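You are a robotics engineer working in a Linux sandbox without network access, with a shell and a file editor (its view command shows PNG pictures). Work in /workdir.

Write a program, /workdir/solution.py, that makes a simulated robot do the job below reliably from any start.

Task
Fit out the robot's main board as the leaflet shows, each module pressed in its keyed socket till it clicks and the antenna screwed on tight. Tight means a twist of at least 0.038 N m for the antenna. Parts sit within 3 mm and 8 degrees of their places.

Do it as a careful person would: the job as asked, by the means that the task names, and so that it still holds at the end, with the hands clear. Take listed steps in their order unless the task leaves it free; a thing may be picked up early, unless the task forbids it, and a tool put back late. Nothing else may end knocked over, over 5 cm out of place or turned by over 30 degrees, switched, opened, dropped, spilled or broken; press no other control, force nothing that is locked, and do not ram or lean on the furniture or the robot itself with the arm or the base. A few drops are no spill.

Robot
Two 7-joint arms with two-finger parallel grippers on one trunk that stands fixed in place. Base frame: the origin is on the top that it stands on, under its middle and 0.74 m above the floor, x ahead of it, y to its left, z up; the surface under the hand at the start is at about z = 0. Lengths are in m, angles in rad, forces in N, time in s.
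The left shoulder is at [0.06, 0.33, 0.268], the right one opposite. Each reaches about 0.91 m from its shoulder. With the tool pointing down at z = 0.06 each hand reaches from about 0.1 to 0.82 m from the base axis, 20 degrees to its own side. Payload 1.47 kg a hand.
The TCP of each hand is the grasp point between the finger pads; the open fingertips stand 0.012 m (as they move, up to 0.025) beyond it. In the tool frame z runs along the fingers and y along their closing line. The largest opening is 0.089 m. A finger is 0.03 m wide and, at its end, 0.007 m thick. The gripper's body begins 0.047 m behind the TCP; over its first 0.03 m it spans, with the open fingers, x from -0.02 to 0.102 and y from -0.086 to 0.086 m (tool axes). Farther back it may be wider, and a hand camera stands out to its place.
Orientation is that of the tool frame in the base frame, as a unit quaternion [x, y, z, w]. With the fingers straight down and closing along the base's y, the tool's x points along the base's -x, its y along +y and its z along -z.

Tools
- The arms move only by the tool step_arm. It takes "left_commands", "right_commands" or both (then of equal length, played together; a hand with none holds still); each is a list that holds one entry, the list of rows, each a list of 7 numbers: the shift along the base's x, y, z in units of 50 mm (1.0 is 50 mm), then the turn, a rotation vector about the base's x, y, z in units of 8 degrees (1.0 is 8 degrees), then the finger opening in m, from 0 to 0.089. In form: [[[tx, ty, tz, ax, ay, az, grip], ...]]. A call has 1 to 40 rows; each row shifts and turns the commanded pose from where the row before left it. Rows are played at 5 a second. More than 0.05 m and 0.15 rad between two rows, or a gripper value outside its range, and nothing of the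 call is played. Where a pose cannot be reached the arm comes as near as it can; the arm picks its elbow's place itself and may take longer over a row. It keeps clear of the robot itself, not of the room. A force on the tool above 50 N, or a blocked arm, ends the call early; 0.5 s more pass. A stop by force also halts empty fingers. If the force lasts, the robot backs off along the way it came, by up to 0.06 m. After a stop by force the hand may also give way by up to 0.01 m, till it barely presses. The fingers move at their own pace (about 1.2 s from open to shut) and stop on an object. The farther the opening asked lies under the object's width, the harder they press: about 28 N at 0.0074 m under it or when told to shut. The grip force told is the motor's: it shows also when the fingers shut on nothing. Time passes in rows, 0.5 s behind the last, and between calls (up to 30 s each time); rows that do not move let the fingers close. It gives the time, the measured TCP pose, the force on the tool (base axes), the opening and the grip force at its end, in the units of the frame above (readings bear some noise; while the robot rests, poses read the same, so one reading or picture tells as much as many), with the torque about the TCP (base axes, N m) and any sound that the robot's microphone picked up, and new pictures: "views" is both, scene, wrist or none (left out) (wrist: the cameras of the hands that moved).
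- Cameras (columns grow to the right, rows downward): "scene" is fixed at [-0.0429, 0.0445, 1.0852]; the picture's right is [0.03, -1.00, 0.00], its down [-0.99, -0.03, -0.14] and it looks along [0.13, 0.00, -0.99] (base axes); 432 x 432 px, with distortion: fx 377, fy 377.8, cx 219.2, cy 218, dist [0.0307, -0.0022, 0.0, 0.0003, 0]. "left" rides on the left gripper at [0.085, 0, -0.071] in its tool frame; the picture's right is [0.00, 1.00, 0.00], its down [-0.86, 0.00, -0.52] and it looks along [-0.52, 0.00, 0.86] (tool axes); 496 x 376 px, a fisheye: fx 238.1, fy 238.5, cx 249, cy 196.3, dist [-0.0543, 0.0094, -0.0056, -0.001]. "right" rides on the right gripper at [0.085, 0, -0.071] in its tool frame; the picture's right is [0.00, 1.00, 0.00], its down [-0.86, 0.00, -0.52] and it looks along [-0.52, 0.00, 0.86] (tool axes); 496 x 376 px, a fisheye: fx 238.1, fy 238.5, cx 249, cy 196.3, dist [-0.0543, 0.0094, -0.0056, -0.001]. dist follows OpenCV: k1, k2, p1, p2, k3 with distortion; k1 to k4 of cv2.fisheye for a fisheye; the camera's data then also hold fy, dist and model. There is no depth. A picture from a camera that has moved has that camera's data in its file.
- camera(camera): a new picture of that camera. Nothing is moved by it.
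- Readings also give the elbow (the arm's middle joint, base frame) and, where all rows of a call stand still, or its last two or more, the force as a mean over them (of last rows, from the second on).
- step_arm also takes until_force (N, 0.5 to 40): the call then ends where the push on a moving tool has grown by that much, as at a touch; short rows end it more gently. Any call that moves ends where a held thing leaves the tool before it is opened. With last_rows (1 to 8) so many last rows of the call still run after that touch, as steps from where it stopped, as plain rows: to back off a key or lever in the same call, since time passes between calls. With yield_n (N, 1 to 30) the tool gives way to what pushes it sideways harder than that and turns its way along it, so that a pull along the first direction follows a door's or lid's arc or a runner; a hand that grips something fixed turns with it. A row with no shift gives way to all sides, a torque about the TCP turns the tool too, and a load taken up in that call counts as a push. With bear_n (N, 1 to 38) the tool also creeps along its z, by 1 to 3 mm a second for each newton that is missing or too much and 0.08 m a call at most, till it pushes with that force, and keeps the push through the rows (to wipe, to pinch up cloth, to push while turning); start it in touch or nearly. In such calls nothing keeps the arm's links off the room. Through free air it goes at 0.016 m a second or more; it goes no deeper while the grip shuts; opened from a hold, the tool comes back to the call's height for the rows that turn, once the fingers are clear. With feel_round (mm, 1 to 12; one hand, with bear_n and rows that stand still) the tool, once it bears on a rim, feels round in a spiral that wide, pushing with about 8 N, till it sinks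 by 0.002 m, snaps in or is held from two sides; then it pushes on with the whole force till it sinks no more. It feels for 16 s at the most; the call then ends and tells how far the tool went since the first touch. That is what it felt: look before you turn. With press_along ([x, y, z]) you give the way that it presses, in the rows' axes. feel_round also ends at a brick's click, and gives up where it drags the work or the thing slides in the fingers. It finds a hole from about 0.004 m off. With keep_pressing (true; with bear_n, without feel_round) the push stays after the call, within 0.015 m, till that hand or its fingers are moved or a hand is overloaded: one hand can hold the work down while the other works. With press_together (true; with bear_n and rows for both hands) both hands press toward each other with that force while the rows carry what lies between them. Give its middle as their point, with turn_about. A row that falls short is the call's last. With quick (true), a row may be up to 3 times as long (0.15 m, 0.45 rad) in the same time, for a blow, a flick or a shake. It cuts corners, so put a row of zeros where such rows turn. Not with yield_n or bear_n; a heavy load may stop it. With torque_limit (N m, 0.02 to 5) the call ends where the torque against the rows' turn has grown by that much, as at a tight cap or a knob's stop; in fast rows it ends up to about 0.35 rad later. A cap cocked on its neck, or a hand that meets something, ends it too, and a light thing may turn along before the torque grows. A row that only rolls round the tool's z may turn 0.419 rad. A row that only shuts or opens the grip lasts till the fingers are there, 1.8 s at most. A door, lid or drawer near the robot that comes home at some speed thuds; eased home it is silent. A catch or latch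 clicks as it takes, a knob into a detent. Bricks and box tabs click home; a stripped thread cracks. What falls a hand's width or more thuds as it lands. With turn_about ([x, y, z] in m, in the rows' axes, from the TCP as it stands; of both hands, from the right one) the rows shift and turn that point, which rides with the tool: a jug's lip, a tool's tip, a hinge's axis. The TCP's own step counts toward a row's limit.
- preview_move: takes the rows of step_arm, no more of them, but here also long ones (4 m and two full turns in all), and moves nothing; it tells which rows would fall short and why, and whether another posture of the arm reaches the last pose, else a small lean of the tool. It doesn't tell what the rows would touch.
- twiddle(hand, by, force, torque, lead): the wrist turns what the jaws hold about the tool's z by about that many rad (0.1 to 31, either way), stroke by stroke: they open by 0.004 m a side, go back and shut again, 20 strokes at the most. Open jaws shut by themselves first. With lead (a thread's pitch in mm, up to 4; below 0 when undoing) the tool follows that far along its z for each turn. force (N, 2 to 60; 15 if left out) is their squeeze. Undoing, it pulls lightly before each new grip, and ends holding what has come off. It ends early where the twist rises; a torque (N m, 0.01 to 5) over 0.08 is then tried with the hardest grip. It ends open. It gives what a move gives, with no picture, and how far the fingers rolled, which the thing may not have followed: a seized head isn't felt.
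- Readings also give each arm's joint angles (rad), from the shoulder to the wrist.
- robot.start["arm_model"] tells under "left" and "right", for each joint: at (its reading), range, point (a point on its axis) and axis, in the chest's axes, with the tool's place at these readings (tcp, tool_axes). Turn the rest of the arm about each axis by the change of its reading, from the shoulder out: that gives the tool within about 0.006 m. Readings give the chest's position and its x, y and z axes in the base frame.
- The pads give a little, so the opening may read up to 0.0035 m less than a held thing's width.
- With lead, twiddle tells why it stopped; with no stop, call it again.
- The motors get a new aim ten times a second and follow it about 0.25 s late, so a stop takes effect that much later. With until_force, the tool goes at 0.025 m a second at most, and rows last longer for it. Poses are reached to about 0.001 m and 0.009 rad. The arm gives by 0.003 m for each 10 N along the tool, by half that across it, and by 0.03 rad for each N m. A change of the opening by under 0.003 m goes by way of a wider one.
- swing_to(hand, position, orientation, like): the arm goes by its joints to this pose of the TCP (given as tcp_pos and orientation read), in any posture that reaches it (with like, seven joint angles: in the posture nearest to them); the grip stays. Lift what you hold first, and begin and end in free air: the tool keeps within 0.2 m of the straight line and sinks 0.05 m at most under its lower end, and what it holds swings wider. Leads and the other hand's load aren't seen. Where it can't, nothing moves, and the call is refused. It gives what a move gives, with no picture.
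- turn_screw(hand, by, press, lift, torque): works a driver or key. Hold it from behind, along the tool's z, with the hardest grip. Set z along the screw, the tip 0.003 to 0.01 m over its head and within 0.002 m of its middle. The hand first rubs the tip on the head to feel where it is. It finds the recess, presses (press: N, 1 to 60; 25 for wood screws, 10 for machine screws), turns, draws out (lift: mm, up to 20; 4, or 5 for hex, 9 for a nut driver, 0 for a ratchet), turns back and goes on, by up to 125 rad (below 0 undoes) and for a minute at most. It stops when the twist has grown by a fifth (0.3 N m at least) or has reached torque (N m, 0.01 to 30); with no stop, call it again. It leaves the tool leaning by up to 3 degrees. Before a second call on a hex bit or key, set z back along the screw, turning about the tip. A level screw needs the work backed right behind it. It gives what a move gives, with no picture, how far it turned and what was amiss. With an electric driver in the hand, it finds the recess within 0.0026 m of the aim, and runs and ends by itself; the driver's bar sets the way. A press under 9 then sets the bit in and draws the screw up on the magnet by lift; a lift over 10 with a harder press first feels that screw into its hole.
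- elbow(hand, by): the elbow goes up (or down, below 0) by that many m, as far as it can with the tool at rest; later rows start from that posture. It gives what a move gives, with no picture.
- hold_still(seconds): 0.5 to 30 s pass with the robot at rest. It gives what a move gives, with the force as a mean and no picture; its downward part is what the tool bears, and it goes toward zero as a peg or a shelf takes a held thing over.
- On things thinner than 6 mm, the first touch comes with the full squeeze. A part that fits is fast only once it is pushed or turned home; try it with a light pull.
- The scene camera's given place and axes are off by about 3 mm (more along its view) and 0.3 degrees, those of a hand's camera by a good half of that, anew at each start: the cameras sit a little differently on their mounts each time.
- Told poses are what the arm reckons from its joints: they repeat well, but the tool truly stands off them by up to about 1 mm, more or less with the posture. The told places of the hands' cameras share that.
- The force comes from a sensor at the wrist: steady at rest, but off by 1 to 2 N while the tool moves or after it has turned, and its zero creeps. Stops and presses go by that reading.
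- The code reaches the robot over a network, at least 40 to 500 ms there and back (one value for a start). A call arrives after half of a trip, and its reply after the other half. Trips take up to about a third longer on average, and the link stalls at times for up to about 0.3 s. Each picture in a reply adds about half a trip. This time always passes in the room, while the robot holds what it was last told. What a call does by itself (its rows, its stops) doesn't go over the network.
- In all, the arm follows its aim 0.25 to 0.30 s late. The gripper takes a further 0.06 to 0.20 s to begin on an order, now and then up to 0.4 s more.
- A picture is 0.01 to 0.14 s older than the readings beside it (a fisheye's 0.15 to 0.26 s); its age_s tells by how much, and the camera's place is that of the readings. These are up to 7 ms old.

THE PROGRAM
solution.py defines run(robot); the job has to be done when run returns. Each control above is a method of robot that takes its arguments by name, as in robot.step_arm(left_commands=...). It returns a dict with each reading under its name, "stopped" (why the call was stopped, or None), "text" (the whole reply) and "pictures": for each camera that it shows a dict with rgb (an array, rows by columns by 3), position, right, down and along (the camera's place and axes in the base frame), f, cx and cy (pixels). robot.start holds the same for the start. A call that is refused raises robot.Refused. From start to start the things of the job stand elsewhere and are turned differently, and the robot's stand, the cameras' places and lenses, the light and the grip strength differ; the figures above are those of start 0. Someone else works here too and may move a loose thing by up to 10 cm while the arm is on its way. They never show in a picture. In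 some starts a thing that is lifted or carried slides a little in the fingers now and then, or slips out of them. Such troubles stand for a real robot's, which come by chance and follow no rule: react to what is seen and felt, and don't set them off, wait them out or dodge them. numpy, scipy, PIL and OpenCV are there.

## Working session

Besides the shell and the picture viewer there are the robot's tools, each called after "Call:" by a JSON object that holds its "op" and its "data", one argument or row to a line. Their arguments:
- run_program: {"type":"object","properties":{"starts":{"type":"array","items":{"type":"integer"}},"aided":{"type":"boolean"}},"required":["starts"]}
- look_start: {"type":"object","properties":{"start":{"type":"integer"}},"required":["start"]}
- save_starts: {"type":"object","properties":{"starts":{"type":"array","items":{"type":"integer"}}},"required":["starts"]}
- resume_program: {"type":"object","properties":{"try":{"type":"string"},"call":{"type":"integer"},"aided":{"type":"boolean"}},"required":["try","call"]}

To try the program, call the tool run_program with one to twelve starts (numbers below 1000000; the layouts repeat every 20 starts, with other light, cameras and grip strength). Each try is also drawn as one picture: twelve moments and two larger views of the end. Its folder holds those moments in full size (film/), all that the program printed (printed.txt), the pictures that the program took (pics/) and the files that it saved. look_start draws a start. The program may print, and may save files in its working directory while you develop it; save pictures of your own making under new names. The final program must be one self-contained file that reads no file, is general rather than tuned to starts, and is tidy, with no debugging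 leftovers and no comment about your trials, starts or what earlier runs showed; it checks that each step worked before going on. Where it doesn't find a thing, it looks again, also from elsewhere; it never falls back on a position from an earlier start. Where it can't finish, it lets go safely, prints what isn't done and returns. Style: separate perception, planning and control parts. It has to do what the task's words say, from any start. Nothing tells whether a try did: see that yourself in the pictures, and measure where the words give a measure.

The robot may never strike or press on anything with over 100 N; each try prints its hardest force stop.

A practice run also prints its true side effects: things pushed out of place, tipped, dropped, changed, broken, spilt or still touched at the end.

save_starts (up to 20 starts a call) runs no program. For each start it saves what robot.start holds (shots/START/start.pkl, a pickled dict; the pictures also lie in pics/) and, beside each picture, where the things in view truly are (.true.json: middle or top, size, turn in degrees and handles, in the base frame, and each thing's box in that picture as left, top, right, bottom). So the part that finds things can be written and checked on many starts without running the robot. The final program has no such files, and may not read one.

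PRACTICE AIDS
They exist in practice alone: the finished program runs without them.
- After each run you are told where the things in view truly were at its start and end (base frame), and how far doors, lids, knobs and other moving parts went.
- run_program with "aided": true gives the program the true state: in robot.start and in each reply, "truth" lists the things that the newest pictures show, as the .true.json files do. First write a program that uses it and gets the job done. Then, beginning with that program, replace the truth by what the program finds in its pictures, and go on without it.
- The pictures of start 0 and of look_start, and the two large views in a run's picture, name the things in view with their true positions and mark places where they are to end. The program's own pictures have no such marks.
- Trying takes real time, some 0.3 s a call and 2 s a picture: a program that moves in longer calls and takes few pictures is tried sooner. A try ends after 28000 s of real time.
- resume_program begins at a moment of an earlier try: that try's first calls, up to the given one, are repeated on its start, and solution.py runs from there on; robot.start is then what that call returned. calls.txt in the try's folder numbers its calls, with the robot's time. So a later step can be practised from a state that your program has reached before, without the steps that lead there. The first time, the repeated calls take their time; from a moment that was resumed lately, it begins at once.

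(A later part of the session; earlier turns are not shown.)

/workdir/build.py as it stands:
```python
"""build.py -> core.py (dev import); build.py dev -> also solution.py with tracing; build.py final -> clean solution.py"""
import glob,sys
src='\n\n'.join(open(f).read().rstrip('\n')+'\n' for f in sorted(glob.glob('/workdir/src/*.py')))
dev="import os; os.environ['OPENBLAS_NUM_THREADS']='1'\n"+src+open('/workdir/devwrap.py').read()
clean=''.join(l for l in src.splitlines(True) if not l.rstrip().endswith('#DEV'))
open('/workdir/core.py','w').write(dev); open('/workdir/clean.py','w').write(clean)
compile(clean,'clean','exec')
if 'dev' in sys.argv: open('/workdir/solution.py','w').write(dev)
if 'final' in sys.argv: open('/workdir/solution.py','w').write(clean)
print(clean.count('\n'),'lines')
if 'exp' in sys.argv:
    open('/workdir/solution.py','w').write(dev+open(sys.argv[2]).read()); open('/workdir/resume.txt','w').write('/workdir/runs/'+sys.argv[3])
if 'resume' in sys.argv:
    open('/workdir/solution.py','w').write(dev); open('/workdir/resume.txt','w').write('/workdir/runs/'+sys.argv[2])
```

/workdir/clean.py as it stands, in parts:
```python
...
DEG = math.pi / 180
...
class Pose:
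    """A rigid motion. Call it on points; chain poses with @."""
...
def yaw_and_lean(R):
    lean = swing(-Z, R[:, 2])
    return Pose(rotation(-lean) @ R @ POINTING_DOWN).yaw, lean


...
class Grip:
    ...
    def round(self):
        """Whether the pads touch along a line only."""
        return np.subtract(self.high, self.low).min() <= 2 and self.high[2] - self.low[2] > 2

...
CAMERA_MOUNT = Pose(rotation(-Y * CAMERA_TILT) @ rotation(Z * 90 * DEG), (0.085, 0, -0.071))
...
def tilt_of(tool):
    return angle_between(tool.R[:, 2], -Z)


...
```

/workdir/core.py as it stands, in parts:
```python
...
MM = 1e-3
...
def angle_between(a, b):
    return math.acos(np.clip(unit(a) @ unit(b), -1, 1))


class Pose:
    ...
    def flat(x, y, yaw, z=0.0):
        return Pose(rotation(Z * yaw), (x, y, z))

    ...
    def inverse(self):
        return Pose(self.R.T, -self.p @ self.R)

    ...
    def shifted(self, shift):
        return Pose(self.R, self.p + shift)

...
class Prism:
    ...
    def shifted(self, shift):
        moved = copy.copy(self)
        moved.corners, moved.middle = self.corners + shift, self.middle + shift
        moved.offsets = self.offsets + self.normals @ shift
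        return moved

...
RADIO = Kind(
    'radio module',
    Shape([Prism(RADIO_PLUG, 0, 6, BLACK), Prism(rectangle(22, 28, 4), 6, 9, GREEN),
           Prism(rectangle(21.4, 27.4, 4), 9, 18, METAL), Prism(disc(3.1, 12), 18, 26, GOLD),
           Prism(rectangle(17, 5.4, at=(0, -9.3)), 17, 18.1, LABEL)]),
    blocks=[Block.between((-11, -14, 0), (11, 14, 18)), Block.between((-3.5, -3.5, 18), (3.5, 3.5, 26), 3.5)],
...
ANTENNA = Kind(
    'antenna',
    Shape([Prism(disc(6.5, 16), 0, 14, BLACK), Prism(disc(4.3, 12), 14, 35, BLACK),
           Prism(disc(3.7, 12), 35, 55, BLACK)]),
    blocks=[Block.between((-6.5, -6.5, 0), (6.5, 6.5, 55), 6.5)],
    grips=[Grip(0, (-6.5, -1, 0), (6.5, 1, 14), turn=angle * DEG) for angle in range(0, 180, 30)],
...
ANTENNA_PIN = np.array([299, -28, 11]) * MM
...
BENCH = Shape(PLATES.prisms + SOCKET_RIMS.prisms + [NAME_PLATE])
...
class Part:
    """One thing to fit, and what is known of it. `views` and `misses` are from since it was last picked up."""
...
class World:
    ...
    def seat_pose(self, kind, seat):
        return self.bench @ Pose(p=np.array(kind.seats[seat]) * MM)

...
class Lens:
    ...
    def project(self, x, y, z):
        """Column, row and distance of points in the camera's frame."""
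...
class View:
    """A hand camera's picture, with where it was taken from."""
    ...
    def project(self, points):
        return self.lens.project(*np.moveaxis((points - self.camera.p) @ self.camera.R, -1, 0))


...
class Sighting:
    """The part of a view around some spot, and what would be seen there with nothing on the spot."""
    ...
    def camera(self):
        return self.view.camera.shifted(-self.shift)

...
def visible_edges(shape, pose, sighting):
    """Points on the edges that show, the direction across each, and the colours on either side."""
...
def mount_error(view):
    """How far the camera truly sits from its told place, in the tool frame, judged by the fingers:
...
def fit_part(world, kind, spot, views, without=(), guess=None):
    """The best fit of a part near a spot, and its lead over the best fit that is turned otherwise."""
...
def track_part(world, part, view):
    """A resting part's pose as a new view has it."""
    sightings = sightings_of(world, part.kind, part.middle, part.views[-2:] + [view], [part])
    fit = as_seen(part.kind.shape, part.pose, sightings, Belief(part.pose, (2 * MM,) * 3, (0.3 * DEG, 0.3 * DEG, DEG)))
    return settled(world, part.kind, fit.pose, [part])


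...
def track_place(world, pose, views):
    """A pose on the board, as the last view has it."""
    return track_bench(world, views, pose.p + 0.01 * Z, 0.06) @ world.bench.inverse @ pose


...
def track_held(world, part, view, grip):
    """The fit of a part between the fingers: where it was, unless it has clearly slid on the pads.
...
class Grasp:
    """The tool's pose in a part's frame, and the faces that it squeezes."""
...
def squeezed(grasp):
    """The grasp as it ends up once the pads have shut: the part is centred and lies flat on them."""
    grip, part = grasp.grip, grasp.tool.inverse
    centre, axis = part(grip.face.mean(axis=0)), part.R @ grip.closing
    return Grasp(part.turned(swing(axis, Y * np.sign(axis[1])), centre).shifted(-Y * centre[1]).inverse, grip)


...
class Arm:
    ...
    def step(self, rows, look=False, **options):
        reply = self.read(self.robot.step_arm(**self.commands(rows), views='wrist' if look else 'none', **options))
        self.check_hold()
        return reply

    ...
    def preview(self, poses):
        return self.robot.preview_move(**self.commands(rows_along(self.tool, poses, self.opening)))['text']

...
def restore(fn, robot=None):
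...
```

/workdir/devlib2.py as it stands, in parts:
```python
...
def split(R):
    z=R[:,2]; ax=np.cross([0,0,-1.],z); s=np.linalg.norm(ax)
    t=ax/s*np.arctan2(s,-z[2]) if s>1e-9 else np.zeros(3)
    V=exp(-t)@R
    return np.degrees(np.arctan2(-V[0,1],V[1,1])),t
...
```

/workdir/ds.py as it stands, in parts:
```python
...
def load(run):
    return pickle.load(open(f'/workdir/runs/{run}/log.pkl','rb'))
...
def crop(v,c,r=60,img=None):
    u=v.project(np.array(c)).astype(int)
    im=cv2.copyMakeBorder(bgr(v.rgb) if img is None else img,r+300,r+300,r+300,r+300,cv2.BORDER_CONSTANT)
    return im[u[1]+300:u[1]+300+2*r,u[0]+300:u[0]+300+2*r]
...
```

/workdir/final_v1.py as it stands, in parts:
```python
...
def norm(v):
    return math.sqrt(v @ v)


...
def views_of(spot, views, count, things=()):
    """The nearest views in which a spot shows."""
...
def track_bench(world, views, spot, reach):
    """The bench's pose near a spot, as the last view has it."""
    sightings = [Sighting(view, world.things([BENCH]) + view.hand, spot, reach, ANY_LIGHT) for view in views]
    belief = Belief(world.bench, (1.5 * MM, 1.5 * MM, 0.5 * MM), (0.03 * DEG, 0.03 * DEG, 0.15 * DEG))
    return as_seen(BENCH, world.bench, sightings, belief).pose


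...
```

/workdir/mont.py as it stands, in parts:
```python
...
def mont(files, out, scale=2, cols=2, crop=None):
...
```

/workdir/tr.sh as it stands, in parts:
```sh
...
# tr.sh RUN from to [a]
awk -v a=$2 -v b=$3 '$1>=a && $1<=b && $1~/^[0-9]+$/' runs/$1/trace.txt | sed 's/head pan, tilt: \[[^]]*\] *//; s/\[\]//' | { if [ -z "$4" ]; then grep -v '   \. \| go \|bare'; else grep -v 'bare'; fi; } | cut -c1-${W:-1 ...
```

```bash
cd /workdir; awk '$2>1000 && $2<1095' runs/041_start102/calls.txt | sed 's/ s / /; s/step_arm/s/; s/preview_move/p/' | tr '\n' ';'; echo; ls runs/041_start102/pics | grep png | awk -F_ '$1>330 && $1<410' | tr '\n' ' '; echo; cat runs/041_start102/pics/407_left.json | head -c 600; cat mont.py; wc -l runs/041_start102/calls.txt; tail -2 runs/041_start102/calls.txt; ls runs/041_start102/pics | tail -3
```

```text
446 1001.6 swing_to;447 1004.3 p;448 1013.0 s;449 1020.5 s;450 1024.8 s;451 1026.8 s;452 1028.8 s;453 1029.1 p;454 1029.2 p;455 1029.2 p;456 1029.4 p;457 1029.5 p;458 1030.9 elbow;459 1031.0 p;460 1036.6 s;461 1041.9 s;462 1048.2 s;463 1049.7 s;464 1051.7 s;465 1052.0 p;466 1054.6 s;467 1054.7 p;468 1057.3 s;469 1058.2 p;470 1059.6 s;471 1059.7 p;472 1062.3 s;473 1063.0 p;474 1064.6 s;475 1067.4 p;476 1070.4 s;477 1070.5 p;478 1072.8 s;479 1073.1 p;480 1078.7 s;481 1080.7 swing_to;482 1080.8 p;483 1085.2 s;484 1085.6 p;485 1094.2 s;
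331_right.png 333_right.png 335_right.png 336_right.png 338_right.png 340_right.png 344_right.png 346_right.png 350_right.png 354_right.png 355_right.png 357_right.png 362_right.png 366_right.png 371_right.png 373_right.png 375_right.png 376_right.png 378_right.png 380_right.png 385_right.png 390_left.png 391_left.png 393_left.png 395_left.png 399_left.png 405_left.png 407_left.png 409_left.png 
{"position": [0.1693, -0.0873, 0.1151], "right": [-1.0, -0.0, 0.0017], "down": [0.0016, 0.405, 0.9143], "along": [-0.0008, 0.9143, -0.4051], "f": 238.1, "cx": 249.0, "cy": 196.3, "fy": 238.5, "dist": [-0.0543, 0.0094, -0.0056, -0.001], "model": "fisheye", "age_s": 0.196}import cv2, numpy as np, sys
def mont(files, out, scale=2, cols=2, crop=None):
    ims=[]
    for f in files:
        im=cv2.imread(f) if isinstance(f,str) else f
        if crop: im=im[crop[1]:crop[3],crop[0]:crop[2]]
        ims.append(cv2.resize(im,None,fx=scale,fy=scale,interpolation=cv2.INTER_CUBIC) if scale!=1 else im)
    h=max(i.shape[0] for i in ims); w=max(i.shape[1] for i in ims)
    ims=[cv2.copyMakeBorder(i,0,h-i.shape[0],0,w-i.shape[1],cv2.BORDER_CONSTANT) for i in ims]
    while len(ims)%cols: ims.append(np.zeros_like(ims[0]))
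    cv2.imwrite(out,np.vstack([np.hstack(ims[i:i+cols]) for i in range(0,len(ims),cols)]))
if __name__=='__main__':
    mont(sys.argv[4:],sys.argv[1],float(sys.argv[2]),int(sys.argv[3]))
624 runs/041_start102/calls.txt
623 1807.5 s step_arm
624 1810.2 s swing_to
679_left.png
681_left.json
681_left.png
```

```bash
cd /workdir; cat > lp.py <<'E'
import sys,glob,json,numpy as np
from clean import *
run,a,b=sys.argv[1],int(sys.argv[2]),int(sys.argv[3])
for f in sorted(glob.glob('runs/%s/pics/*.json'%run),key=lambda f:int(f.split('/')[-1].split('_')[0])):
    n=int(f.split('/')[-1].split('_')[0])
    if a<=n<=b and 'scene' not in f and 'true' not in f:
        d=json.load(open(f)); T=Pose(np.array([d['right'],d['down'],d['along']]).T,d['position'])@CAMERA_MOUNT.inverse
        print(f.split('/')[-1][:-5],(T.p*1000).round(1).tolist(),'tilt %.0f yaw %.0f'%(tilt_of(T)/DEG,yaw_and_lean(T.R)[0]/DEG),end='; ')
E
python3 lp.py 041_start102 470 540
```

```text
470_left [206.6, 62.7, 101.9] tilt 1 yaw -0; 472_left [272.1, -322.7, 63.5] tilt 20 yaw 60; 477_right [204.1, -392.1, 89.5] tilt 35 yaw 120; 479_right [218.6, -415.6, 63.8] tilt 20 yaw 104; 480_right [217.7, -414.9, 38.8] tilt 20 yaw 104; 483_right [217.5, -414.7, 62.9] tilt 20 yaw 104; 485_right [245.0, -1.3, 112.1] tilt 20 yaw 180; 489_right [242.3, 0.7, 110.6] tilt 20 yaw -180; 498_left [213.1, -292.9, 97.4] tilt 16 yaw -149; 500_left [199.8, -300.2, 44.0] tilt 16 yaw -149; 502_left [214.0, -293.0, 98.9] tilt 17 yaw -149; 510_left [244.5, 1.9, 159.7] tilt 15 yaw 60; 514_left [238.8, -4.3, 157.4] tilt 15 yaw 60; 516_left [265.0, 37.6, 139.5] tilt 0 yaw 60; 518_left [276.3, 77.7, 121.2] tilt 0 yaw 120; 520_left [220.4, 37.0, 140.0] tilt 0 yaw 120; 522_left [209.9, 77.8, 119.3] tilt 0 yaw 60; 524_left [315.0, 56.3, 142.2] tilt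 0 yaw 60; 526_left [420.0, -286.6, 120.1] tilt 20 yaw 90; 528_left [286.7, -304.8, 121.1] tilt 20 yaw 60; 534_right [46.1, -556.5, 120.3] tilt 20 yaw -60; 538_right [-131.8, -201.1, 121.3] tilt 20 yaw 180; 
```

```bash
cd /workdir; P=runs/041_start102/pics; python3 mont.py v/a.png 1 3 $P/498_left.png $P/500_left.png $P/502_left.png $P/510_left.png $P/514_left.png $P/516_left.png
```

```text
(no output)
```

View /workdir/v/a.png

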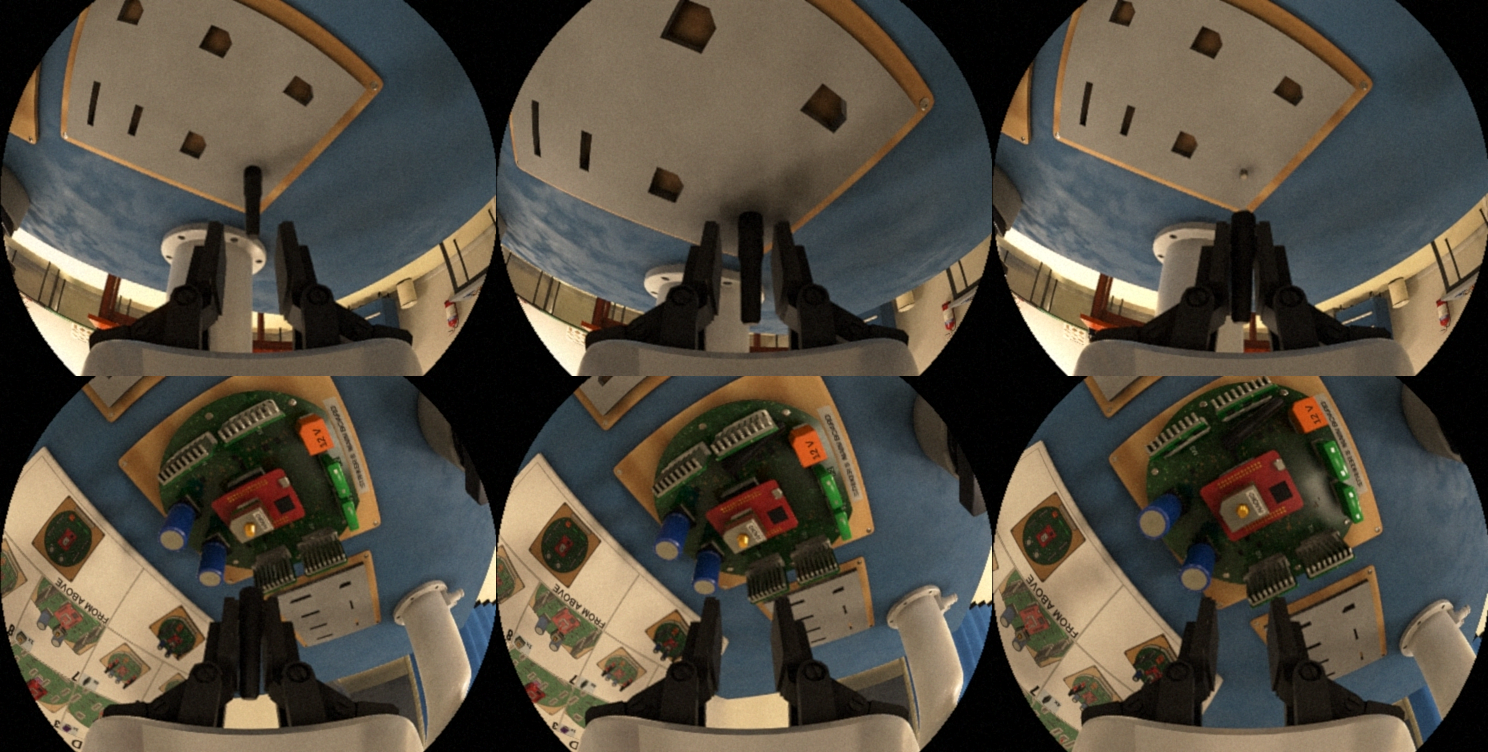

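```bash
cd /workdir; for f in runs/03[3-9]*/trace.txt; do grep -H " antenna \[" $f | sed 's/runs\///; s/\/trace.txt//; s/F \[.*//' ; done | tr '\n' ';' ; echo; grep -h "PICK antenna" runs/03[3-9]*/trace.txt | awk '{print $5,$11}' | tr '\n' ';'; echo; grep -h -B4 " antenna \[" runs/038_start22/trace.txt runs/038_start33/trace.txt | cut -c1-420; P=runs/041_start102/pics; python3 -c "
from mont import mont
P='$P/'; mont([P+'500_left.png',P+'502_left.png',P+'510_left.png'],'v/a.png',4,3,(195,195,305,335))
import cv2; im=cv2.imread('v/a.png'); import numpy as np; cv2.imwrite('v/a.png',(255*(im/255.)**0.5).astype('uint8'))"
```

```text
033_start1: 425 1024.2 antenna [ 0.2456 -0.7244  1.1812] ;033_start11: 307  885.6 antenna [-0.85   -1.1903  2.0055] ;033_start4: 366  867.4 antenna [-1.6468  0.1926  1.8891] ;033_start7: 335  960.5 antenna [3.11   0.7591 5.2787] ;033_start7: 342  980.9 antenna [ 1.4666 -0.0845  1.555 ] ;036_start10: 444 1178.5 antenna [ 0.0633 -0.6415  2.3337] ;036_start3: 335  862.8 antenna [-1.3411  0.1087  3.4829] ;036_start8: 344 1014.2 antenna [1.0422 1.8034 2.1645] ;038_start18: 282  748.9 antenna [-0.8226  2.2237  1.2034] ;038_start19: 335  914.8 antenna [ 0.5401 -2.207   1.9309] ;038_start20: 352  926.0 antenna [-0.4219 -0.1533  2.5819] ;038_start22: 441 1161.8 antenna [-0.389   0.5244  2.9377] ;038_start33: 623 1169.5 antenna [-0.8725 -1.8158  2.1574] ;038_start34: 506 1297.4 antenna [-1.522   1.3243  2.3852] ;038_start36: 646 1713.0 antenna [-1.6704 -0.4324  1.2822] ;038_start37: 321  773.3 antenna [-0.7257 -0.7915  1.7872] ;
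right 5;right 6;right 11;right 0;right 4;left 11;right 5;left 1;right 4;left 5;left 5;left 16;right 11;left 0;left 2;right 12;left 0;
 438 1137.9 bench (mm 0.1 -0.8 -0.3 deg -0.0 0.0 -0.0)
 439 1142.8    . step_arm l 27 {'until_force': 2} [241.7   0.9 104.9] w 0.0128  [stopped in row 19 (left hand): force]
 440 1160.5    . step_arm l 3 {'bear_n': 5, 'feel_round': 2} [241.6   0.1 102. ] w 0.0128  [the left tool went since the first touch: [-0.0002, -0.0001, -0.0002]]
 441 1161.8    . step_arm l 9 {'until_force': 2} [241.4   0.3 102.1] w 0.0128  [stopped in row 3 (left hand): force]
 441 1161.8 antenna [-0.389   0.5244  2.9377] F [2.9, -2.2, -0.5] T [-0.07, -0.13, -0.01]
--
 621 1158.6 sight_held antenna q 3.4 at 0.291 -0.101 0.154 tilt 0 TRUE-EST(-0.2 -0.6 0.5 tilt 1 yaw -51.9)
 621 1158.6 bench (mm -0.1 3.0 -0.4 deg -0.0 0.0 -0.0)
 622 1163.3    . step_arm r 26 {'until_force': 2} [ 291.  -101.   101.9] w 0.0127  [stopped in row 19 (right hand): force]
 623 1169.5    . step_arm r 3 {'bear_n': 5, 'feel_round': 2} [ 292.5 -101.7   99.1] w 0.0127  [the right tool went since the first touch: [0.0012, -0.0008, -0.0025] stopped in row 3 (right hand): it sank and bears again, or is held from two sides]
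 623 1169.5 antenna [-0.8725 -1.8158  2.1574] F [0.31, 0.2, 4.89] T [-0.01, -0.02, -0.01]
```

View /workdir/v/a.png

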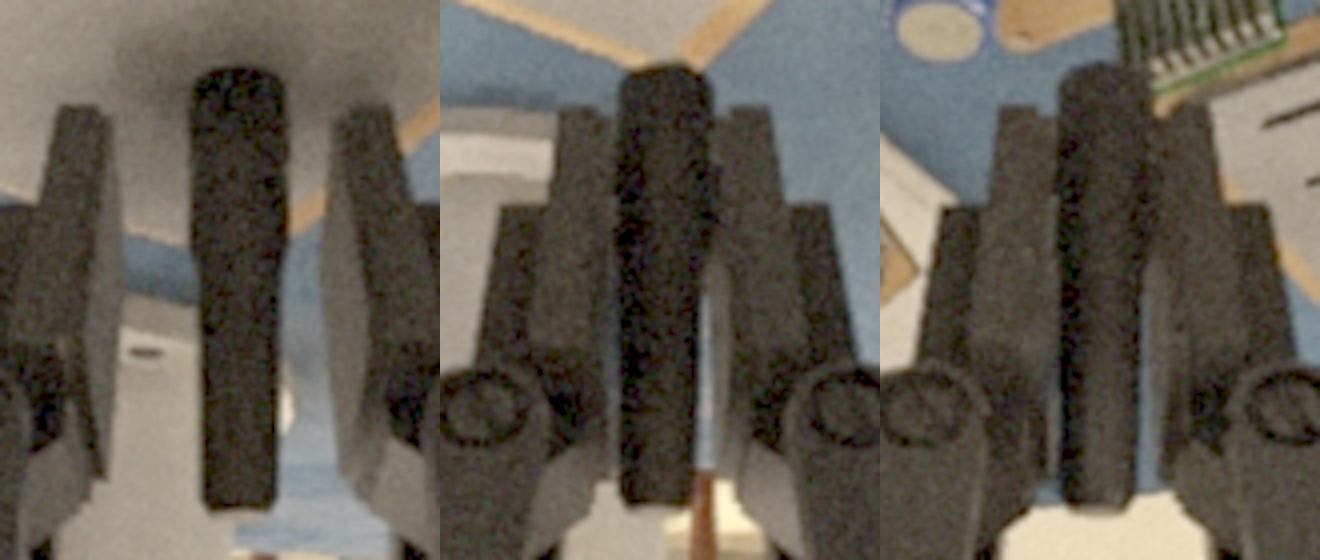

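```bash
cd /workdir; python3 build.py >/dev/null; cat > t25.py <<'E'
from core import *
import json,glob,pickle
def load(f,w,err=np.zeros(3)):
    d=json.load(open(f+'.json')); d['rgb']=cv2.imread(f+'.png')[...,::-1].copy(); return View(d,w,err)
def overlay(view,things,out,crop=None,s=3):
    im=cv2.resize(view.raw[...,::-1],None,fx=s,fy=s,interpolation=cv2.INTER_CUBIC); im=(255*(im/255.)**0.6).astype('uint8')
    for shape,pose,col in things:
        sg=Sighting(view,view.hand); pts=visible_edges(shape,pose,sg)[0]; c,r,_=view.project(pts)
        for a,b in zip(c,r): cv2.circle(im,(int((a+.5)*s),int((b+.5)*s)),1,col,-1)
    if crop: im=im[crop[1]*s:crop[3]*s,crop[0]*s:crop[2]*s]
    cv2.imwrite(out,im)
if __name__=='__main__':
    P='runs/041_start102/pics/'
    fs=sorted(glob.glob(P+'*_left.png'))[:7]
    errs=[mount_error(load(f[:-4],0.0888)) for f in fs]; err=np.median(errs,axis=0); print(np.array(errs)/MM)
    job=restore(sorted(glob.glob('runs/038_start22/ck_*'))[-1])[0]; W=job.world; print(W.bench.p,W.bench.yaw/DEG,len(W.parts))
    v=load(P+'510_left',0.0128,err)
    true=Pose.flat(0.23,0,-math.pi/2)
    for d in ((0,0,0),(1.2,-.2,0),(-1,1,0),(1,-1,.5),(2,0,-.5)):
        W.bench=true.shifted(np.array(d)*MM)
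        for p in W.parts:
            if p.seat is not None: p.pose=W.seat_pose(p.kind,p.seat)
        W.parts=[p for p in W.parts if p.kind is not ANTENNA]
        pl=track_place(W,W.seat_pose(ANTENNA,0),[v]); print(d,pl.p/MM)
    W.bench=true
    overlay(v,[(BENCH,true,(255,255,0)),(RADIO.shape,W.seat_pose(RADIO,0),(0,255,255))],'v/a.png',(120,20,400,260),4)
E
python3 t25.py
```

```text
[[ 0.6059 -0.7898  1.1619]
 [ 0.574  -0.7702  1.0876]
 [ 1.0382 -0.7163  1.0662]
 [ 0.8774 -0.7396  0.9396]
 [ 0.9123 -0.7259  0.854 ]
 [ 0.8405 -0.7337  0.8481]
 [ 0.669  -0.7635  0.8482]]
[ 0.2296 -0.0003  0.0011] -90.19492012375675 13
(0, 0, 0) [241.9297  -0.9493  67.0737]
(1.2, -0.2, 0) [242.0586  -0.9592  67.0101]
(-1, 1, 0) [241.9377  -0.839   66.9947]
(1, -1, 0.5) [241.7059  -1.4709  67.5135]
(2, 0, -0.5) [242.4206  -0.5772  66.4618]
```

View /workdir/v/a.png

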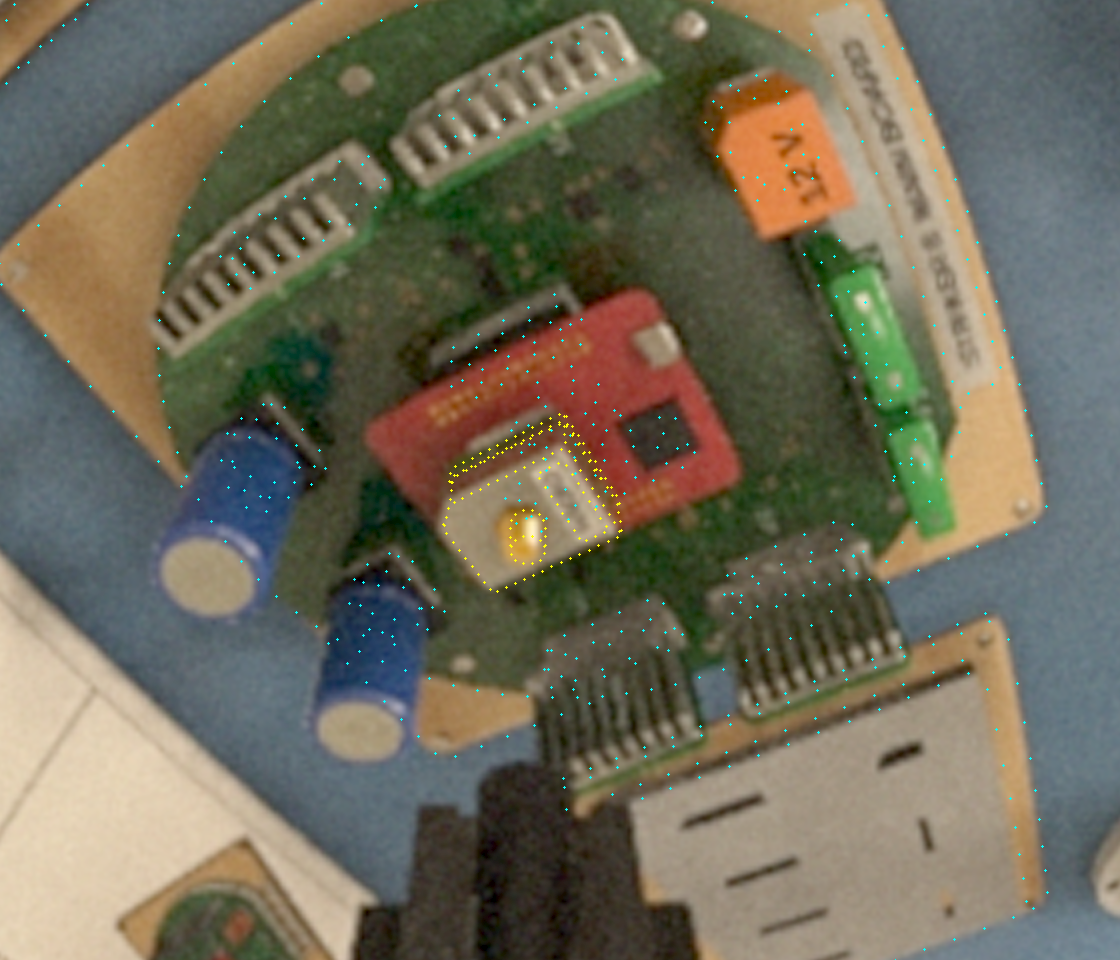

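```bash
cd /workdir; cat > solution.py <<'E'
import numpy as np
def show(tag,r):
    ex=[l for l in r['text'].split('\n') if not l.startswith(('right_','chest','truth','left_j','left_el','views','pict')) and 'pics/' not in l]
    print(tag,' | '.join(ex)[:700])
    for t in r.get('truth',[]):
        if t['name'] in('antenna','radio module'): print('   ',{k:t[k] for k in t if k in('name','centre','tilt','yaw','axes','up')})
def run(robot):
    show('start',robot.start)
    show('cam',robot.camera(camera='left'))
    z=robot.start['left_tcp_pos']
    rows=[[-0.0012/0.05/10,-0.0007/0.05/10,-0.0049/0.05,0,0,0,0]]*10+[[0,0,-0.0015/.05,0,0,0,0]]*2+[[0,0,-0.0006/.05,0,0,0,0]]*13
    show('lower',robot.step_arm(left_commands=[rows],until_force=2,views='wrist'))
    show('feel',robot.step_arm(left_commands=[[[0]*7]*3],bear_n=5,press_along=[0,0,-1],feel_round=2,views='wrist'))
E
```

```text
(no output)
```

Call:
{"op": "resume_program", "data": {
  "try": "041_start102",
  "call": 460,
  "aided": true
}}

```text
start 102: the program ran to its end; ended at 1058 s after 3 calls; force stops 0; side effects: mod antenna is still touched; picture: runs/042_start102/film.png
truly, at the start (base frame, m): gyro module middle [0.016, 0.108, 0.008], turned 66.0 degrees; processor board middle [0.324, -0.277, 0.015], turned 178.0 degrees; fuse middle [0.109, 0.19, 0.004], turned -97.0 degrees; fuse middle [0.168, 0.112, 0.014], turned 154.0 degrees; relay middle [0.173, -0.406, 0.014], turned -113.0 degrees; capacitor middle [0.026, -0.248, 0.023], turned -25.0 degrees; capacitor middle [0.354, -0.128, 0.023], turned -73.0 degrees; driver card middle [0.228, 0.12, 0.011], turned 84.0 degrees; driver card middle [0.352, 0.355, 0.021], turned 170.0 degrees; driver card middle [0.084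, 0.005, 0.021], turned 37.0 degrees; driver card middle [0.081, 0.166, 0.021], turned -136.0 degrees; radio module middle [0.218, -0.413, 0.013], turned -167.0 degrees; antenna middle [0.202, -0.299, 0.038], turned -90.0 degrees; leaflet middle [0.495, 0.014, 0.133], turned -91.0 degrees
truly, at the end (base frame, m): processor board middle [0.234, 0.0, 0.04], turned -90.0 degrees; fuse middle [0.17, 0.036, 0.04], turned -91.0 degrees; fuse middle [0.17, 0.001, 0.041], turned -88.0 degrees; relay middle [0.172, -0.036, 0.041], turned -90.0 degrees; capacitor middle [0.294, -0.024, 0.05], turned -89.0 degrees; capacitor middle [0.294, 0.024, 0.05], turned -90.0 degrees; driver card middle [0.205, 0.064, 0.047], turned -90.0 degrees; driver card middle [0.205, -0.064, 0.047], turned -89.0 degrees; driver card middle [0.254, 0.064, 0.048], turned -90.0 degrees; driver card middle [0.254, -0.064, 0.048], turned -90.0 degrees; radio module middle [0.242, 0.0, 0.06], turned -89.0 degrees; antenna middle [0.242, 0.0, 0.096], turned 120.0 degrees; leaflet middle [0.495, 0.014, 0.133], turned -91.0 degrees
start time_s: 1036.6 | left_tcp_pos: [0.2436, 0.0017, 0.1593] | left_orientation: [-0.494, 0.86, 0.064, 0.112] | left_ft_force: [-1.0, 1.0, -0.5] | left_mean force: [-0.83, 1.12, -0.52] | left_torque: [-0.13, -0.16, -0.05] | left_gripper_width: 0.0129 | left_grip_force: 27.9 | left joints allow a turn about the tool's z of: [2.269, -3.84]
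    {'name': 'radio module', 'centre': [0.242, 0.0, 0.06], 'yaw': -90.0, 'tilt': 1}
    {'name': 'antenna', 'centre': [0.242, 0.0, 0.154], 'yaw': 120.0, 'tilt': 2}
cam taken
    {'name': 'radio module', 'centre': [0.242, 0.0, 0.06], 'yaw': -90.0, 'tilt': 1}
    {'name': 'antenna', 'centre': [0.242, -0.001, 0.154], 'yaw': 120.0, 'tilt': 2}
lower time_s: 1040.7 | left_tcp_pos: [0.2423, 0.0002, 0.1058] | left_orientation: [-0.494, 0.86, 0.064, 0.112] | left_ft_force: [0.3, -0.2, 0.4] | left_torque: [0.02, 0.02, 0.01] | left_gripper_width: 0.0129 | left_grip_force: 27.4 | left joints allow a turn about the tool's z of: [2.269, -3.665] | stopped in row 17 (left hand): the force on the tool changed by as much as was asked; the commanded pose now lies on the row's line, as far along as the tool got
    {'name': 'radio module', 'centre': [0.242, 0.0, 0.06], 'yaw': -90.0, 'tilt': 1}
    {'name': 'antenna', 'centre': [0.241, -0.002, 0.101], 'yaw': 120.0, 'tilt': 2}
feel time_s: 1058.0 | left_tcp_pos: [0.2438, 0.0023, 0.1016] | left_orientation: [-0.498, 0.857, 0.067, 0.118] | left_ft_force: [2.8, 1.8, 5.1] | left_mean force: [0.2, -1.07, 4.54] | left_torque: [0.13, -0.08, 0.03] | left_gripper_width: 0.0129 | left_grip_force: 27.6 | left joints allow a turn about the tool's z of: [2.269, -3.665] | the left tool went since the first touch: [0.0016, 0.0024, -0.004]
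    {'name': 'radio module', 'centre': [0.242, 0.0, 0.06], 'yaw': -89.0, 'tilt': 0}
    {'name': 'antenna', 'centre': [0.242, 0.0, 0.096], 'yaw': 120.0, 'tilt': 0}
```

```bash
cd /workdir; cat > solution.py <<'E'
import numpy as np
def show(tag,r):
    ex=[l for l in r['text'].split('\n') if not l.startswith(('right_','chest','truth','left_j','left j','left_el','left_or','left_gr','views','pict')) and 'pics/' not in l]
    print(tag,' | '.join(ex)[:700])
    for t in r.get('truth',[]):
        if t['name'] in('antenna',): print('   ',{k:t[k] for k in t if k in('name','centre','tilt','yaw','axes','up')})
def run(robot):
    show('start',robot.start)
    show('feel',robot.step_arm(left_commands=[[[0]*7]*3],bear_n=5,press_along=[0,0,-1],feel_round=2,views='wrist'))
E
```

```text
(no output)
```

Call:
{"op": "resume_program", "data": {
  "try": "041_start102",
  "call": 461,
  "aided": true
}}

```text
start 102: the program ran to its end; ended at 1048 s after 1 calls; force stops 0; side effects: mod antenna is still touched; picture: runs/043_start102/film.png
truly, at the start (base frame, m): gyro module middle [0.016, 0.108, 0.008], turned 66.0 degrees; processor board middle [0.324, -0.277, 0.015], turned 178.0 degrees; fuse middle [0.109, 0.19, 0.004], turned -97.0 degrees; fuse middle [0.168, 0.112, 0.014], turned 154.0 degrees; relay middle [0.173, -0.406, 0.014], turned -113.0 degrees; capacitor middle [0.026, -0.248, 0.023], turned -25.0 degrees; capacitor middle [0.354, -0.128, 0.023], turned -73.0 degrees; driver card middle [0.228, 0.12, 0.011], turned 84.0 degrees; driver card middle [0.352, 0.355, 0.021], turned 170.0 degrees; driver card middle [0.084, 0.005, 0.021], turned 37.0 degrees; driver card middle [0.081, 0.166, 0.021], turned -136.0 degrees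; radio module middle [0.218, -0.413, 0.013], turned -167.0 degrees; antenna middle [0.202, -0.299, 0.038], turned -90.0 degrees; leaflet middle [0.495, 0.014, 0.133], turned -91.0 degrees
truly, at the end (base frame, m): processor board middle [0.234, 0.0, 0.04], turned -90.0 degrees; fuse middle [0.17, 0.036, 0.04], turned -91.0 degrees; fuse middle [0.17, 0.001, 0.041], turned -88.0 degrees; relay middle [0.172, -0.036, 0.041], turned -90.0 degrees; capacitor middle [0.294, -0.024, 0.05], turned -89.0 degrees; capacitor middle [0.294, 0.024, 0.05], turned -90.0 degrees; driver card middle [0.205, 0.064, 0.047], turned -90.0 degrees; driver card middle [0.205, -0.064, 0.047], turned -89.0 degrees; driver card middle [0.254, 0.064, 0.048], turned -90.0 degrees; driver card middle [0.254, -0.064, 0.048], turned -90.0 degrees; radio module middle [0.242, 0.0, 0.06], turned -90.0 degrees; antenna middle [0.236, -0.006, 0.094], turned 120.0 degrees; leaflet middle [0.495, 0.014, 0.133], turned -91.0 degrees
start time_s: 1041.9 | left_tcp_pos: [0.2408, -0.0015, 0.1061] | left_ft_force: [0.2, -0.2, 0.5] | left_torque: [0.05, 0.03, 0.02] | stopped in row 22 (left hand): the force on the tool changed by as much as was asked; the commanded pose now lies on the row's line, as far along as the tool got
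    {'name': 'antenna', 'centre': [0.239, -0.004, 0.101], 'yaw': 120.0, 'tilt': 2}
feel time_s: 1048.2 | left_tcp_pos: [0.2377, -0.004, 0.0994] | left_ft_force: [-0.6, -0.5, 0.8] | left_mean force: [-0.35, 0.15, 4.13] | left_torque: [0.01, 0.04, 0.01] | the left tool went since the first touch: [-0.0031, -0.0023, -0.0062] | stopped in row 3 (left hand): it sank and bears again, or is held from two sides; the commanded pose is now the measured one
    {'name': 'antenna', 'centre': [0.236, -0.006, 0.094], 'yaw': 120.0, 'tilt': 2}
```

```bash
cd /workdir; cp final_v1.py solution.py; cat > t26.py <<'E'
from t25 import *
P='runs/041_start102/pics/'
num=lambda f:int(f.split('/')[-1].split('_')[0])
files=sorted([f[:-4] for f in glob.glob(P+'*.png') if 'scene' not in f],key=num)
err={h:np.median([mount_error(load(f,0.0888)) for f in files if f.endswith(h) and num(f)<75][:7],axis=0) if 1 else 0 for h in('left','right')}
print({h:e/MM for h,e in err.items()})
L=lambda f,w=0.0888: load(f,w,err[f.split('_')[-1]])
job=restore(sorted(glob.glob('runs/038_start22/ck_*'))[-1])[0]; W=job.world
true=Pose.flat(0.23,0,-math.pi/2); seated=[p for p in W.parts if p.kind is not ANTENNA]
W.parts=[]; W.bench=true
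sv=[L(f) for f in files if 16<=num(f)<=42]; print([ (num(f),f[-5:]) for f in files if num(f)<=60])
for k in (4,):
    b=track_bench(W,views_of(true.p,sv,k),true.p,0.12); print('bench',b.p/MM,b.yaw/DEG)
A=np.array([.202,-.299,.038])
for f in files:
    v=L(f); d=norm(v.camera.p-A)
    if d<0.2 and num(f)<505 and views_of(A,[v],1): print(f.split('/')[-1],'%.0f'%(d/MM),(v.tool.p/MM).round(),end='; ')
pickle.dump(err,open('err102.pkl','wb'))
E
python3 t26.py
```

```text
{'left': array([ 0.8405, -0.7396,  0.9396]), 'right': array([ 0.4027, -0.2479,  1.365 ])}
[(0, '_left'), (0, 'right'), (1, '_left'), (2, 'right'), (16, 'right'), (18, 'right'), (24, '_left'), (29, '_left'), (31, '_left'), (33, '_left'), (36, '_left'), (38, '_left'), (41, '_left'), (43, '_left'), (45, '_left'), (49, '_left'), (51, '_left'), (55, '_left'), (58, '_left')]
bench [228.2955  -0.8727   1.4169] -90.2348524971317
045_left 198 [ 263. -245.  139.]; 142_left 173 [ 329. -278.   61.]; 143_left 159 [ 326. -278.   36.]; 146_left 173 [ 329. -278.   60.]; 168_right 116 [ 162. -321.  127.]; 172_right 117 [ 157. -365.  102.]; 174_right 176 [ 179. -409.   66.]; 176_right 168 [ 150. -394.   92.]; 185_right 167 [ 149. -393.   91.]; 192_right 139 [ 186. -292.  132.]; 204_right 194 [ 132. -445.   65.]; 205_right 190 [ 132. -445.   41.]; 207_right 194 [ 132. -445.   66.]; 472_left 148 [ 272. -323.   64.]; 498_left 154 [ 213. -293.   97.]; 500_left 111 [ 200. -300.   44.]; 502_left 155 [ 214. -293.   99.]; 
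```

```bash
cd /workdir; cat > t27.py <<'E'
from t25 import *
P='runs/041_start102/pics/'; err=pickle.load(open('err102.pkl','rb'))
L=lambda f,w=0.0888: load(P+f,w,err[f.split('_')[-1]])
job=restore(sorted(glob.glob('runs/038_start22/ck_*'))[-1])[0]; W=job.world
seated=[p for p in W.parts if p.kind is not ANTENNA]
W.bench=Pose.flat(.2283,-.00087,-90.235*DEG,.00142)
for p in seated: p.pose=W.seat_pose(p.kind,p.seat)
A=Part(ANTENNA,W.bench@Pose(p=ANTENNA_PIN)); W.parts=seated+[A]
show=lambda t,p:print(t,(p.p/MM).round(1),'tilt %.1f'%(angle_between(p.R[:,2],Z)/DEG),(p.R[:2,2]/DEG).round(1))
show('prior',A.pose)
for names in (['168_right','172_right'],['192_right','472_left'],['172_right','192_right']):
    vs=[L(n,0.03) for n in names]; fit,_=fit_part(W,ANTENNA,A.middle,vs,[A],A.pose); show(str(names)+' q %.1f'%fit.quality,fit.pose)
    B=Part(ANTENNA,fit.pose,vs); W.parts=seated+[B]
    for n in ('498_left','500_left'):
        v=L(n,0.027); B.pose=track_part(W,B,v); show('  '+n,B.pose)
    g=squeezed(Grasp(B.pose.inverse@v.tool,min(ANTENNA.grips,key=lambda g:-abs((B.pose.R@g.closing)@v.tool.R[:,1]))))
    for n in ('502_left','510_left'):
        v=L(n,0.0129); B.pose=v.tool@g.tool.inverse; show('  before '+n,B.pose); B.pose=track_held(W,B,v,g.grip).pose; g=Grasp(B.pose.inverse@v.tool,g.grip); show('  '+n,B.pose)
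    show('  place',track_place(W,W.seat_pose(ANTENNA,0),[v])); W.parts=seated+[A]
E
python3 t27.py | cut -c1-170
```

```text
prior [ 199.1 -299.8   12.4] tilt 0.0 [0. 0.]
['168_right', '172_right'] q 3.4 [ 199.3 -299.3   10.6] tilt 1.4 [ 1.4 -0.2]
  498_left [ 200.1 -300.1   10.9] tilt 1.5 [ 1.5 -0.2]
  500_left [ 200.3 -300.3   10.6] tilt 1.5 [ 1.5 -0.3]
  before 502_left [ 214.1 -292.6   65.5] tilt 1.3 [1.3 0.1]
   0    0.0 held firm 4943 slid 4909 area 2145 (mm 0.3 0.2 0.3 deg 0.1 0.0 0.0) (mm 0.1 0.2 1.0 deg -0.0 0.0 0.0)
  502_left [ 214.4 -292.6   65.1] tilt 1.4 [1.4 0. ]
  before 510_left [243.5   0.5 126. ] tilt 0.6 [0.3 0.5]
   0    0.0 held firm 9903 slid 9840 area 2141 (mm 0.2 0.1 0.2 deg -0.0 0.0 0.0) (mm -0.0 0.1 0.7 deg -0.1 0.0 -0.0)
  510_left [243.3   0.4 125.8] tilt 0.6 [0.4 0.5]
  place [241.1  -2.2  68.5] tilt 0.0 [ 0. -0.]
['192_right', '472_left'] q 3.0 [ 201.4 -299.2   12.3] tilt 1.7 [1.7 0.3]
  498_left [ 201.8 -299.9   12. ] tilt 1.7 [1.6 0.3]
  500_left [ 201.9 -300.2   11.2] tilt 1.6 [1.5 0.5]
  before 502_left [ 215.3 -291.9   66.1] tilt 1.7 [1.7 0.3]
   0    0.0 held firm 4894 slid 4881 area 2180 (mm 0.1 0.2 0.2 deg -0.3 0.0 -0.0) (mm -0.1 0.2 0.7 deg -0.3 -0.0 0.0)
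  502_left [ 215.6 -292.    65.8] tilt 1.6 [1.6 0.6]
  before 510_left [242.6  -0.5 126.8] tilt 0.4 [ 0.4 -0. ]
   0    0.0 held firm 9959 slid 9919 area 2181 (mm 0.1 0.0 -0.0 deg 0.1 0.0 0.0) (mm -0.0 0.1 0.4 deg 0.0 -0.0 0.0)
  510_left [242.6  -0.6 126.8] tilt 0.3 [0.3 0.1]
  place [241.1  -2.2  68.5] tilt 0.0 [ 0. -0.]
['172_right', '192_right'] q 3.5 [ 199.3 -299.1   10.7] tilt 1.5 [ 1.5 -0.2]
  498_left [ 200.5 -300.1   11.3] tilt 1.6 [ 1.6 -0.2]
  500_left [ 200.4 -300.    10.8] tilt 1.7 [ 1.7 -0.3]
  before 502_left [ 214.3 -292.5   65.7] tilt 1.5 [1.5 0.2]
   0    0.0 held firm 4928 slid 4907 area 2146 (mm 0.3 0.2 0.4 deg -0.2 0.0 0.0) (mm 0.1 0.2 1.0 deg -0.2 0.0 0.0)
  502_left [ 214.7 -292.6   65.3] tilt 1.4 [1.4 0.4]
  before 510_left [243.2   0.4 126.2] tilt 0.5 [0.5 0.2]
   0    0.0 held firm 9916 slid 9873 area 2145 (mm 0.2 0.0 0.2 deg 0.1 0.0 0.0) (mm 0.0 0.0 0.7 deg 0.1 0.0 0.0)
  510_left [243.1   0.2 126. ] tilt 0.5 [0.4 0.3]
  place [241.1  -2.2  68.5] tilt 0.0 [ 0. -0.]
```

```bash
cd /workdir; cat > t28.py <<'E'
from core import *
import glob
out=[]
for d in sorted(glob.glob('runs/03[368]_start*')):
    f=sorted(glob.glob(d+'/ck_*'))
    if len(f)<5: continue
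    try: W=restore(f[4])[0].world
    except Exception as e: continue
    p=W.bench.p/MM; out.append([(p[0]-30+25)%50-25,(p[1]+25)%50-25,p[2],W.bench.yaw/DEG+90])
out=np.array(out); print(out.round(1).tolist()); print(out.mean(0),out.std(0))
E
python3 t28.py; grep -h -B2 " antenna \[" runs/03[3-9]*/trace.txt | grep -o "first touch: \[[^]]*\].\{0,12\}" | sed 's/first touch: //' | tr '\n' ';'; ls runs/042_start102/pics runs/043_start102/pics
```

```text
[[-1.2, -0.6, 0.5, -0.0], [-0.2, 0.4, -0.0, -0.1], [0.7, 1.1, 0.1, 0.1], [-2.0, -1.0, 1.0, -0.2], [-1.7, -0.1, 0.4, 0.0], [-1.8, -0.3, 0.8, -0.0], [-1.0, -1.4, 0.4, 0.0], [2.1, 0.5, 1.0, 0.1], [-0.5, 0.5, -0.2, -0.1], [-2.2, -1.2, 1.0, -0.2], [-0.9, 0.2, 0.3, 0.1], [-1.8, -1.0, 0.4, 0.1], [-0.8, 0.4, -0.2, 0.0], [-1.8, -0.4, 0.9, -0.0], [0.0, -0.1, 1.1, 0.0], [-1.2, -0.5, 0.6, -0.1], [-0.0, -0.9, 0.7, -0.0], [-0.1, -0.6, 0.0, -0.1], [-0.9, -1.2, 0.3, -0.1], [-0.4, -0.3, 1.1, -0.2], [-0.8, -1.3, 0.2, 0.0], [-1.2, 0.2, -0.1, -0.2], [0.3, -0.2, 1.1, -0.2], [-0.7, -0.2, 0.6, -0.1]]
[-0.75   -0.3305  0.4904 -0.0449] [0.9493 0.6461 0.4163 0.1018]
[-0.0009, 0.001, -0.0039] stopped in ;[-0.0004, -0.0022, -0.0029] stopped in ;[-0.0011, 0.0004, 0.0] stopped in ;[0.0006, 0.0031, -0.0039] head pan, t;[0.0008, 0.0014, -0.0056] head pan, t;[0.0, -0.0002, -0.0001] stopped in ;[-0.0009, 0.0009, 0.0001]];[-0.0024, 0.0007, -0.0033] stopped in ;[0.0013, -0.0015, -0.0008]];[0.0015, 0.0009, -0.003] stopped in ;[0.0, 0.0003, -0.003]];[-0.0002, -0.0001, -0.0002]];[0.0012, -0.0008, -0.0025] stopped in ;[-0.0018, 0.0007, -0.0033] stopped in ;[-0.0008, -0.0018, -0.0033] stopped in ;[-0.0015, -0.0003, -0.0032] stopped in ;runs/042_start102/pics:
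511_left.json
511_left.png
512_left.json
512_left.png
513_left.json
513_left.png
514_left.json
514_left.png

runs/043_start102/pics:
514_left.json
514_left.png
```

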